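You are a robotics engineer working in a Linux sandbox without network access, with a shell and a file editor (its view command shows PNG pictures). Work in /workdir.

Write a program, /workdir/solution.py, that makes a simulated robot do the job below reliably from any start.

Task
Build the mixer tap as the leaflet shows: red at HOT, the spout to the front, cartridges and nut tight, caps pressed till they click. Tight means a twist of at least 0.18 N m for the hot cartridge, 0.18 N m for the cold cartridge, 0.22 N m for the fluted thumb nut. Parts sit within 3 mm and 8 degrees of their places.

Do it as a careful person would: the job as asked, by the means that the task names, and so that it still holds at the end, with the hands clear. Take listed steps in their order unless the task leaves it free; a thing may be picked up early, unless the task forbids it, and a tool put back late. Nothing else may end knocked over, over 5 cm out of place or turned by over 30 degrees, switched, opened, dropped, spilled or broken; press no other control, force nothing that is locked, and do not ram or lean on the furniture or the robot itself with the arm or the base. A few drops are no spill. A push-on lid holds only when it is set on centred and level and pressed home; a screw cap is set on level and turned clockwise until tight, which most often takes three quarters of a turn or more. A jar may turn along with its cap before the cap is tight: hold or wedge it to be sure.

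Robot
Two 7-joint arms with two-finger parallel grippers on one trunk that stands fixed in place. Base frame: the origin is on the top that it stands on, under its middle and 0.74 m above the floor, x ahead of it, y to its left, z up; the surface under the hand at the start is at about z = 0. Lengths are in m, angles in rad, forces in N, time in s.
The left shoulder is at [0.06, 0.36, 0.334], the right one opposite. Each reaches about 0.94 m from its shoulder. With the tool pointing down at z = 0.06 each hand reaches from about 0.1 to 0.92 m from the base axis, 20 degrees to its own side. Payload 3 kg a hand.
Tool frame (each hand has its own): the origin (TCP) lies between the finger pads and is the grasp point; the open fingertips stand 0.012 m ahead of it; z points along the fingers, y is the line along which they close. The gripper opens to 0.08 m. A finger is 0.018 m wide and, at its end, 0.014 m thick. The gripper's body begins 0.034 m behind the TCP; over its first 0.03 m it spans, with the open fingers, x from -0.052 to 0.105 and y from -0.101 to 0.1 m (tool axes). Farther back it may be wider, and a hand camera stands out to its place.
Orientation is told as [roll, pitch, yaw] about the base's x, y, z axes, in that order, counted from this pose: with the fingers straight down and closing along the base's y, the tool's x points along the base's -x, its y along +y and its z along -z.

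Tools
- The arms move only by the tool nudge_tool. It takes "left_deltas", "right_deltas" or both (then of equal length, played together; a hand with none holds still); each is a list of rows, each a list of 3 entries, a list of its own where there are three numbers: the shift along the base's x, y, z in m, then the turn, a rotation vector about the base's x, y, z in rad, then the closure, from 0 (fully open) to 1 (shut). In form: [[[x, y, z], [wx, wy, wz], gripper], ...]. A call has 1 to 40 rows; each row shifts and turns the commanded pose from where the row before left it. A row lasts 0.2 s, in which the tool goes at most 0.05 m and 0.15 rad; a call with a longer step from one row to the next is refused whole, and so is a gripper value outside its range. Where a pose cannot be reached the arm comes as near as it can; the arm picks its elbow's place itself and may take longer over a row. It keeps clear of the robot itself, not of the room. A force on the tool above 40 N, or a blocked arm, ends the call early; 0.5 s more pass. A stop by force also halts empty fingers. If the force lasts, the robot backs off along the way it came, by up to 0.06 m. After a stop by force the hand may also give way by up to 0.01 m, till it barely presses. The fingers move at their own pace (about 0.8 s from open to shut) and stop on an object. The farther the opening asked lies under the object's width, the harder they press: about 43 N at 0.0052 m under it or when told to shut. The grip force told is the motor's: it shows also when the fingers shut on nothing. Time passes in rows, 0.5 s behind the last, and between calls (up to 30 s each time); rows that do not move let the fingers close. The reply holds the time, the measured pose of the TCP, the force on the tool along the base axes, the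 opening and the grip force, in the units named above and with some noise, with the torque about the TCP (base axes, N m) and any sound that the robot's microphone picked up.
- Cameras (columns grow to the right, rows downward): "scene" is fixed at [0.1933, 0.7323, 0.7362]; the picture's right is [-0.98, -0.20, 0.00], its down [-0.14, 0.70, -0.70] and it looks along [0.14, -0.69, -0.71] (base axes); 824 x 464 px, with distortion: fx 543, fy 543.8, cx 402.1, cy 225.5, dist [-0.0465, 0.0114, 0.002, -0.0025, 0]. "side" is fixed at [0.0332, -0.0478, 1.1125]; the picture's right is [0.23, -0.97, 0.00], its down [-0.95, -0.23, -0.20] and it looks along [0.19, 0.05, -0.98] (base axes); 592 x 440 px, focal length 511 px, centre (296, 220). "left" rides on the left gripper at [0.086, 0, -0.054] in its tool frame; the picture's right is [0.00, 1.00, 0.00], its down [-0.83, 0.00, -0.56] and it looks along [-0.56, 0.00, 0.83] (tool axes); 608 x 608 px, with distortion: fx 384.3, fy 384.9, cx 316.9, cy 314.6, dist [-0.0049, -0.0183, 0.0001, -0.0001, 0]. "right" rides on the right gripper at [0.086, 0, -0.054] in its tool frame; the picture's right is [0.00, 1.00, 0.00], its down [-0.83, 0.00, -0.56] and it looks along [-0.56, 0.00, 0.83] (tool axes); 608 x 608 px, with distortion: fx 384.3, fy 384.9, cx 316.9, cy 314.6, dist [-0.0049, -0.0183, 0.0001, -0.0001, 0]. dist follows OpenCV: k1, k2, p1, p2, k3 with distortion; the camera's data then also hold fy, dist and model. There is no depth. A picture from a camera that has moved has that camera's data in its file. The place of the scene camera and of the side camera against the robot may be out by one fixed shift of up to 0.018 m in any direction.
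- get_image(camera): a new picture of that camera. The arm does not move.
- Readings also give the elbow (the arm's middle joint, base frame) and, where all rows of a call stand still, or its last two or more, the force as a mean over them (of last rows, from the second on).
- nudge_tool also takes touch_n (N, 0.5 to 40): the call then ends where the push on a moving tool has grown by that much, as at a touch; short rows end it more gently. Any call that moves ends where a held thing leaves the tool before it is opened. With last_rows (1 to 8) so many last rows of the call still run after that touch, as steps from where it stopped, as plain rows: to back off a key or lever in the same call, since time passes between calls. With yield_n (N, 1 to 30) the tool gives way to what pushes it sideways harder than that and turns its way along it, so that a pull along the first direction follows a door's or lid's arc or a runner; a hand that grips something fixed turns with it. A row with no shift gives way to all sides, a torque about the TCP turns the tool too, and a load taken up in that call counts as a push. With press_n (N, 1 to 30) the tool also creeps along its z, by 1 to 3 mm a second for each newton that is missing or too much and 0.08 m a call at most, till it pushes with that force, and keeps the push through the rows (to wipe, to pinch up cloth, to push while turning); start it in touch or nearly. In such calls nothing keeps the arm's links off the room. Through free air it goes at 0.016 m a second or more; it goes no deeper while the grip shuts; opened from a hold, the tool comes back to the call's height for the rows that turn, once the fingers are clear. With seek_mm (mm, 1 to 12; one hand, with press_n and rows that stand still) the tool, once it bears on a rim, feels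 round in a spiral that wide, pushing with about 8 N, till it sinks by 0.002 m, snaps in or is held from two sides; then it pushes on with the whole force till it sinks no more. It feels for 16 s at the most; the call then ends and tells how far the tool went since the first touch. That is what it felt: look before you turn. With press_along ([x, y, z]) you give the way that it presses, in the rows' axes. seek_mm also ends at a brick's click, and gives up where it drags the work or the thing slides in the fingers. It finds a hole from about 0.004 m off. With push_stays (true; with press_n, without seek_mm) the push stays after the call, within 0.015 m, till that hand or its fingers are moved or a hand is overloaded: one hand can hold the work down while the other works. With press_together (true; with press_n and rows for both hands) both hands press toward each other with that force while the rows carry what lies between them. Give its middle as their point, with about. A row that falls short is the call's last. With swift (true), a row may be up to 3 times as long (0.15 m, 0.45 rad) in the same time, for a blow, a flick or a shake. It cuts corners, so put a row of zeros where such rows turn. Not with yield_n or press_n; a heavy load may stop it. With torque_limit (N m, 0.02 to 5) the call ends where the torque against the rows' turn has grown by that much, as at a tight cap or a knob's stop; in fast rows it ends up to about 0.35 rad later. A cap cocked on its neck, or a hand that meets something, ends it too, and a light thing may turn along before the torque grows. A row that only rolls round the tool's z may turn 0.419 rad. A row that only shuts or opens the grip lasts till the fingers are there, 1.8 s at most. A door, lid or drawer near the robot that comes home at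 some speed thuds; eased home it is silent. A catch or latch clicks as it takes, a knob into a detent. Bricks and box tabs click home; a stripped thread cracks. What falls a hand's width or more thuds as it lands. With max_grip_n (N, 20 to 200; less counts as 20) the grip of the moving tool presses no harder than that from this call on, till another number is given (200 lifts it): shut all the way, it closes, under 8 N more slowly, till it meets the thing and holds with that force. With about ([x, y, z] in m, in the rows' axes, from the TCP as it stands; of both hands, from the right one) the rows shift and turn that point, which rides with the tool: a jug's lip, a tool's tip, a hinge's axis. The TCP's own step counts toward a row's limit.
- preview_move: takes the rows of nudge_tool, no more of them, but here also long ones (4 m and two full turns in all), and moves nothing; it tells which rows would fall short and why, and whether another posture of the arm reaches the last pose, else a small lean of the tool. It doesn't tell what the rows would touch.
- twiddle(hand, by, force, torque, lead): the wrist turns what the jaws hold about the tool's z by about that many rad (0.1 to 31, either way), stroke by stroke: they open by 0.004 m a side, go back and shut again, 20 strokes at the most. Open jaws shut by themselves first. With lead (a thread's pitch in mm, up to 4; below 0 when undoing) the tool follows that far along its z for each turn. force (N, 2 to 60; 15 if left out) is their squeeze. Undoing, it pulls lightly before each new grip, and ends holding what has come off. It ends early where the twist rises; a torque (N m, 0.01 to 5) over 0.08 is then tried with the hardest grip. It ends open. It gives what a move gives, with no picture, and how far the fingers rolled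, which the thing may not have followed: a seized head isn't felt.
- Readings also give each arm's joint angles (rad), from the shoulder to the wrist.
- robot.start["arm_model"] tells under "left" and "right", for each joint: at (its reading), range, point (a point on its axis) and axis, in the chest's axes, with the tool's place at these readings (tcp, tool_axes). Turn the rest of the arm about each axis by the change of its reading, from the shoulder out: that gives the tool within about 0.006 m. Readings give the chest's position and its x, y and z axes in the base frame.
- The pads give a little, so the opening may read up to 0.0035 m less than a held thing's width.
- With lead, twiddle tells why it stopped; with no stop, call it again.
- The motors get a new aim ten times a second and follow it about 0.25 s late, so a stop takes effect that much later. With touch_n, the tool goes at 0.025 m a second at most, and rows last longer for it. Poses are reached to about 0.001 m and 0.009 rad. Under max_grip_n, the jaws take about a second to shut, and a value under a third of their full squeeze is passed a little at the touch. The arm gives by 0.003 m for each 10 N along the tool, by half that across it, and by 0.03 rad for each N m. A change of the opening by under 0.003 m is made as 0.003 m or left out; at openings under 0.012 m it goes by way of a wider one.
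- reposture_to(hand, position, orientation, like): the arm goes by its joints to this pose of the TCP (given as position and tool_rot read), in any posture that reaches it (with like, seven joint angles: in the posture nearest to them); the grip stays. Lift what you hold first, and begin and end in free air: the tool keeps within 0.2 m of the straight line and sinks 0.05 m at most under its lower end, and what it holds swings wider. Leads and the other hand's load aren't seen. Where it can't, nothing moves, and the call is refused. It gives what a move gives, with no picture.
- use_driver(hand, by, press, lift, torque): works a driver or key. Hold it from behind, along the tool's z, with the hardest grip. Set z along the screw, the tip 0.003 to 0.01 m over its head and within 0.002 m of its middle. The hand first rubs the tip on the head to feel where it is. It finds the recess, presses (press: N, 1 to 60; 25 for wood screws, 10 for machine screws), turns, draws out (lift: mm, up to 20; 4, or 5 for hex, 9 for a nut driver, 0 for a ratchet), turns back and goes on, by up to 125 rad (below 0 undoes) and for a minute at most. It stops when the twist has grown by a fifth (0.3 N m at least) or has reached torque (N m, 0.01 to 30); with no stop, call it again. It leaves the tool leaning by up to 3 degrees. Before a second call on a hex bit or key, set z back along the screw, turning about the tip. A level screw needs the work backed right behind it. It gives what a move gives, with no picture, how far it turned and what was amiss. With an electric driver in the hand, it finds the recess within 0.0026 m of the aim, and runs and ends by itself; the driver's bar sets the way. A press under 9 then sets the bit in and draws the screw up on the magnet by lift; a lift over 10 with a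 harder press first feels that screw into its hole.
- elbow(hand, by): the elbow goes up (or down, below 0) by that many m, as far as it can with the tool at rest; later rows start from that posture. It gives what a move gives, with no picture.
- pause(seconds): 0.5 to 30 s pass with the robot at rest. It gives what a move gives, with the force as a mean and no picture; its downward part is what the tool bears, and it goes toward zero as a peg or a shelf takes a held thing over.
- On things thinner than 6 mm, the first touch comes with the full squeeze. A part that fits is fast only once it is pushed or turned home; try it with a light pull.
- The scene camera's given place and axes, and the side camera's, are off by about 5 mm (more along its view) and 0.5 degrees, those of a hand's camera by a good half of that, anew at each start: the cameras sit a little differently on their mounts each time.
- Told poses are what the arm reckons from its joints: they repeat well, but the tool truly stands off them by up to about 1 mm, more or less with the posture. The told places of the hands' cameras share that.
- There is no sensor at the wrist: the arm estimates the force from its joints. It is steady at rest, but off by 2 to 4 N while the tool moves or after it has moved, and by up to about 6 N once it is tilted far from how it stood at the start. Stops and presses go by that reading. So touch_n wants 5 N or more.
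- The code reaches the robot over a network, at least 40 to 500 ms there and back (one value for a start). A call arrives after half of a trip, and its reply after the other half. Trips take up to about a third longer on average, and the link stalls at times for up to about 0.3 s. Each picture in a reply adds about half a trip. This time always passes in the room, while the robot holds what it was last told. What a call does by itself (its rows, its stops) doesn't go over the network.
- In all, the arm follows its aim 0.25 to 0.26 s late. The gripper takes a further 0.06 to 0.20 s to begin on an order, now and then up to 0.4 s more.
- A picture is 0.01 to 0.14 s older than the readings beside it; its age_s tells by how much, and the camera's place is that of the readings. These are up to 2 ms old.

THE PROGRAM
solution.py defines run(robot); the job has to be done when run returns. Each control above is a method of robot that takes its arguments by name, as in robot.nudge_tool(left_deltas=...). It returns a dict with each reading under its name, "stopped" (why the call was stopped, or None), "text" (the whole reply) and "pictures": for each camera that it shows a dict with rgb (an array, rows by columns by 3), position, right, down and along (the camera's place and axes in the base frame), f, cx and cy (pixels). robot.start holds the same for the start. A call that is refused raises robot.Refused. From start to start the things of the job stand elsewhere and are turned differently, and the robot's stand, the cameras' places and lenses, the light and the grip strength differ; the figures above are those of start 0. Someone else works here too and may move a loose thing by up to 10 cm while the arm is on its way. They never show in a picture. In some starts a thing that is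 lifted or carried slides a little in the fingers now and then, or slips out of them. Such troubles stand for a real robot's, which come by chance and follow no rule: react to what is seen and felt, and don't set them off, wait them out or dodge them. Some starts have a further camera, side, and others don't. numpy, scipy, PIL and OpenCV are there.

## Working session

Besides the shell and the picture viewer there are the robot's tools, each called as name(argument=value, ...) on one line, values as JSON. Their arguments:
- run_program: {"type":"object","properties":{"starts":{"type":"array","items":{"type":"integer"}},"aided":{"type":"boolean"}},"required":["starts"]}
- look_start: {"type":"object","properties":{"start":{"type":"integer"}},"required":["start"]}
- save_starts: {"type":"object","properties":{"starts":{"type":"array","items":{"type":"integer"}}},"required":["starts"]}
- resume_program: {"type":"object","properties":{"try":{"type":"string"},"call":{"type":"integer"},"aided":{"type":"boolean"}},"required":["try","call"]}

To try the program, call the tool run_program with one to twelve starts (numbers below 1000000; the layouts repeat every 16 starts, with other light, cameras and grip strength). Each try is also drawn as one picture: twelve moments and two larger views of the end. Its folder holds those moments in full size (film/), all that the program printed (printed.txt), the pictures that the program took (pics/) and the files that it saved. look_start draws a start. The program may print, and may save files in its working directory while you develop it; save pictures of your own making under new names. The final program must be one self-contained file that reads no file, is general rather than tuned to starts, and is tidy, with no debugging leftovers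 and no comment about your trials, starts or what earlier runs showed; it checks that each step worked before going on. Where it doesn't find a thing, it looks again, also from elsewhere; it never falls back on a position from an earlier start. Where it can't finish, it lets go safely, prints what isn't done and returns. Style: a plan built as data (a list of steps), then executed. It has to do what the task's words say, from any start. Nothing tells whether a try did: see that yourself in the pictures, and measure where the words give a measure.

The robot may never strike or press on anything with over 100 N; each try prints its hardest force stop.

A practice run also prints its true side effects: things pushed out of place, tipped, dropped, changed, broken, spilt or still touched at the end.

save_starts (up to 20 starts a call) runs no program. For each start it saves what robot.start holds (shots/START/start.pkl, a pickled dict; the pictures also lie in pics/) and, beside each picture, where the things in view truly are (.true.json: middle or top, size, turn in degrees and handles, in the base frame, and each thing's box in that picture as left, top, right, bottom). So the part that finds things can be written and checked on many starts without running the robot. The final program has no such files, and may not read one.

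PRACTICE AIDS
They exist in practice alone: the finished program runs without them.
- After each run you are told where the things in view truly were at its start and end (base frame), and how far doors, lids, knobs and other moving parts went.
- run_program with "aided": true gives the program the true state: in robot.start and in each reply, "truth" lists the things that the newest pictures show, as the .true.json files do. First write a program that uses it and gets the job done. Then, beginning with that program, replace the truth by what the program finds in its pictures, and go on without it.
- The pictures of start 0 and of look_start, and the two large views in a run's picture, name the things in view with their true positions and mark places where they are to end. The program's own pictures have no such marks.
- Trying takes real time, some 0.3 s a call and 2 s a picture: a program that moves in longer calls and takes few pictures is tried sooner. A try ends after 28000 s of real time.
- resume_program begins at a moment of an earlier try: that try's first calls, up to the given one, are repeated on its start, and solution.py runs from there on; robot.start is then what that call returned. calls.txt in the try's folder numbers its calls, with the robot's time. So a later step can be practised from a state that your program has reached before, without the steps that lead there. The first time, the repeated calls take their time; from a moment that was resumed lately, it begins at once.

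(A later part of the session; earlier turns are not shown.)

View /workdir/tmp/a.png

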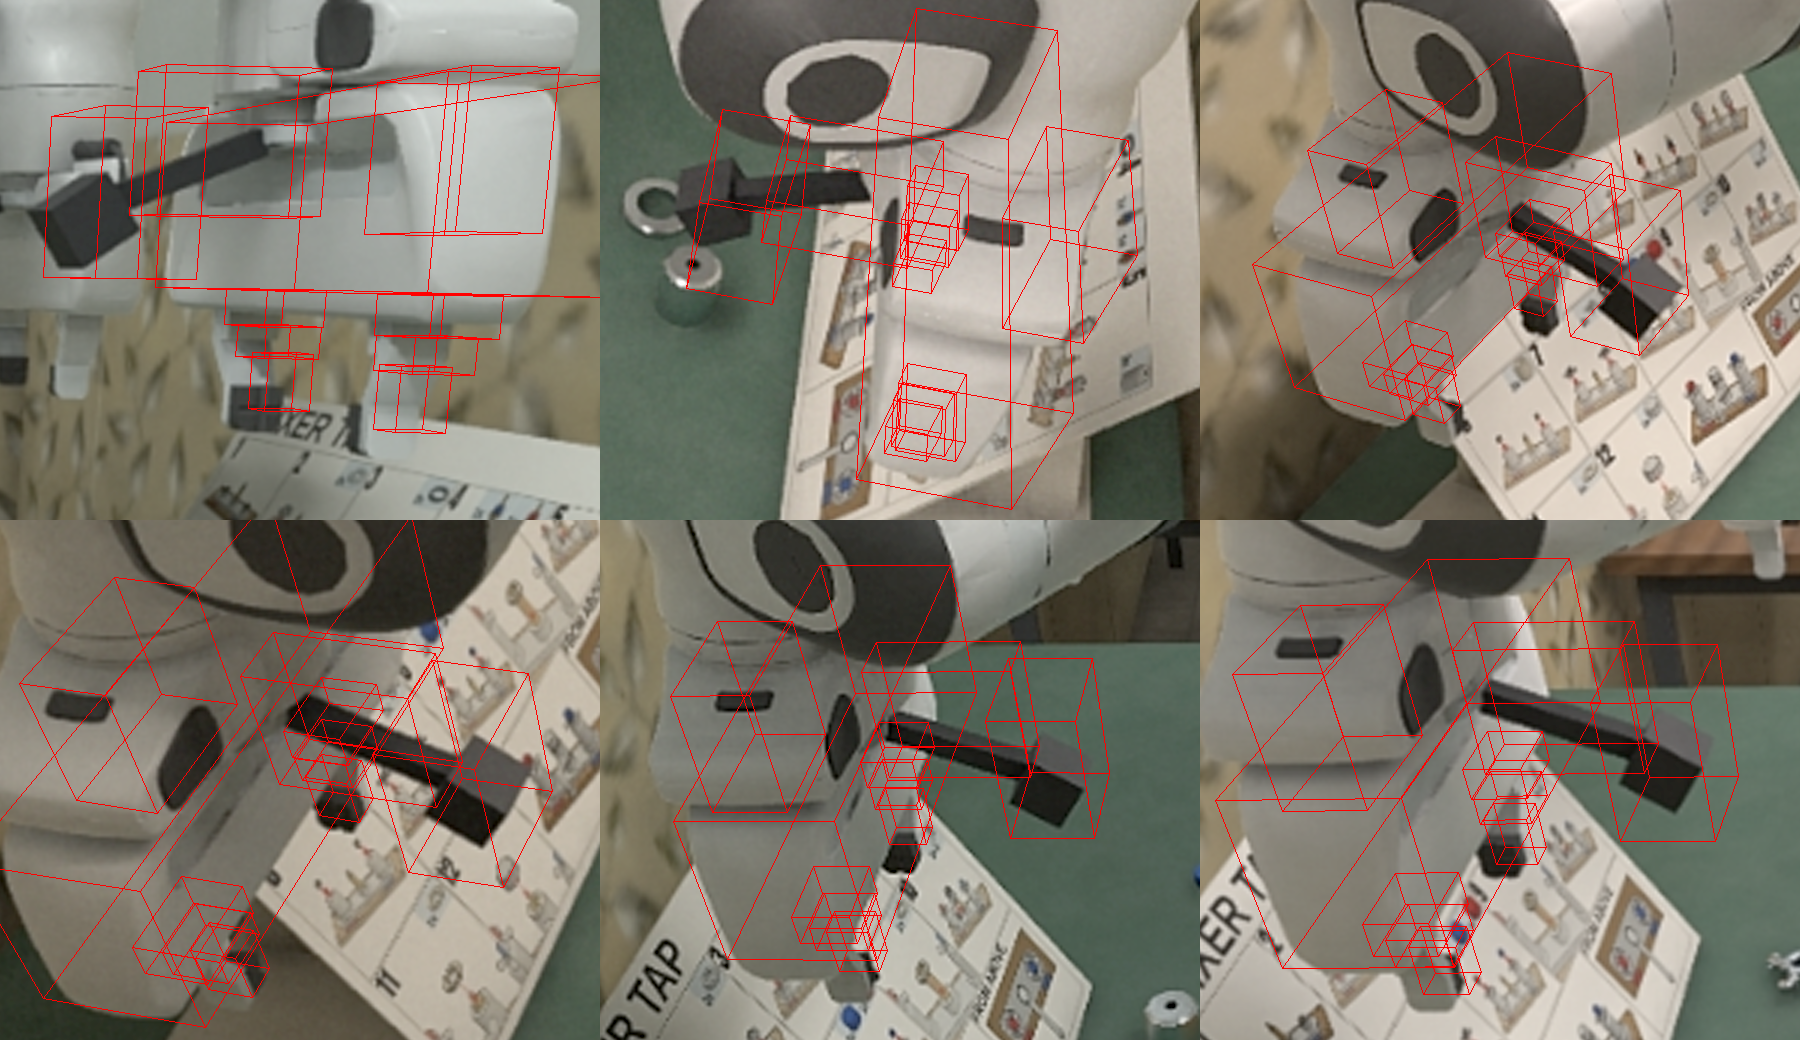

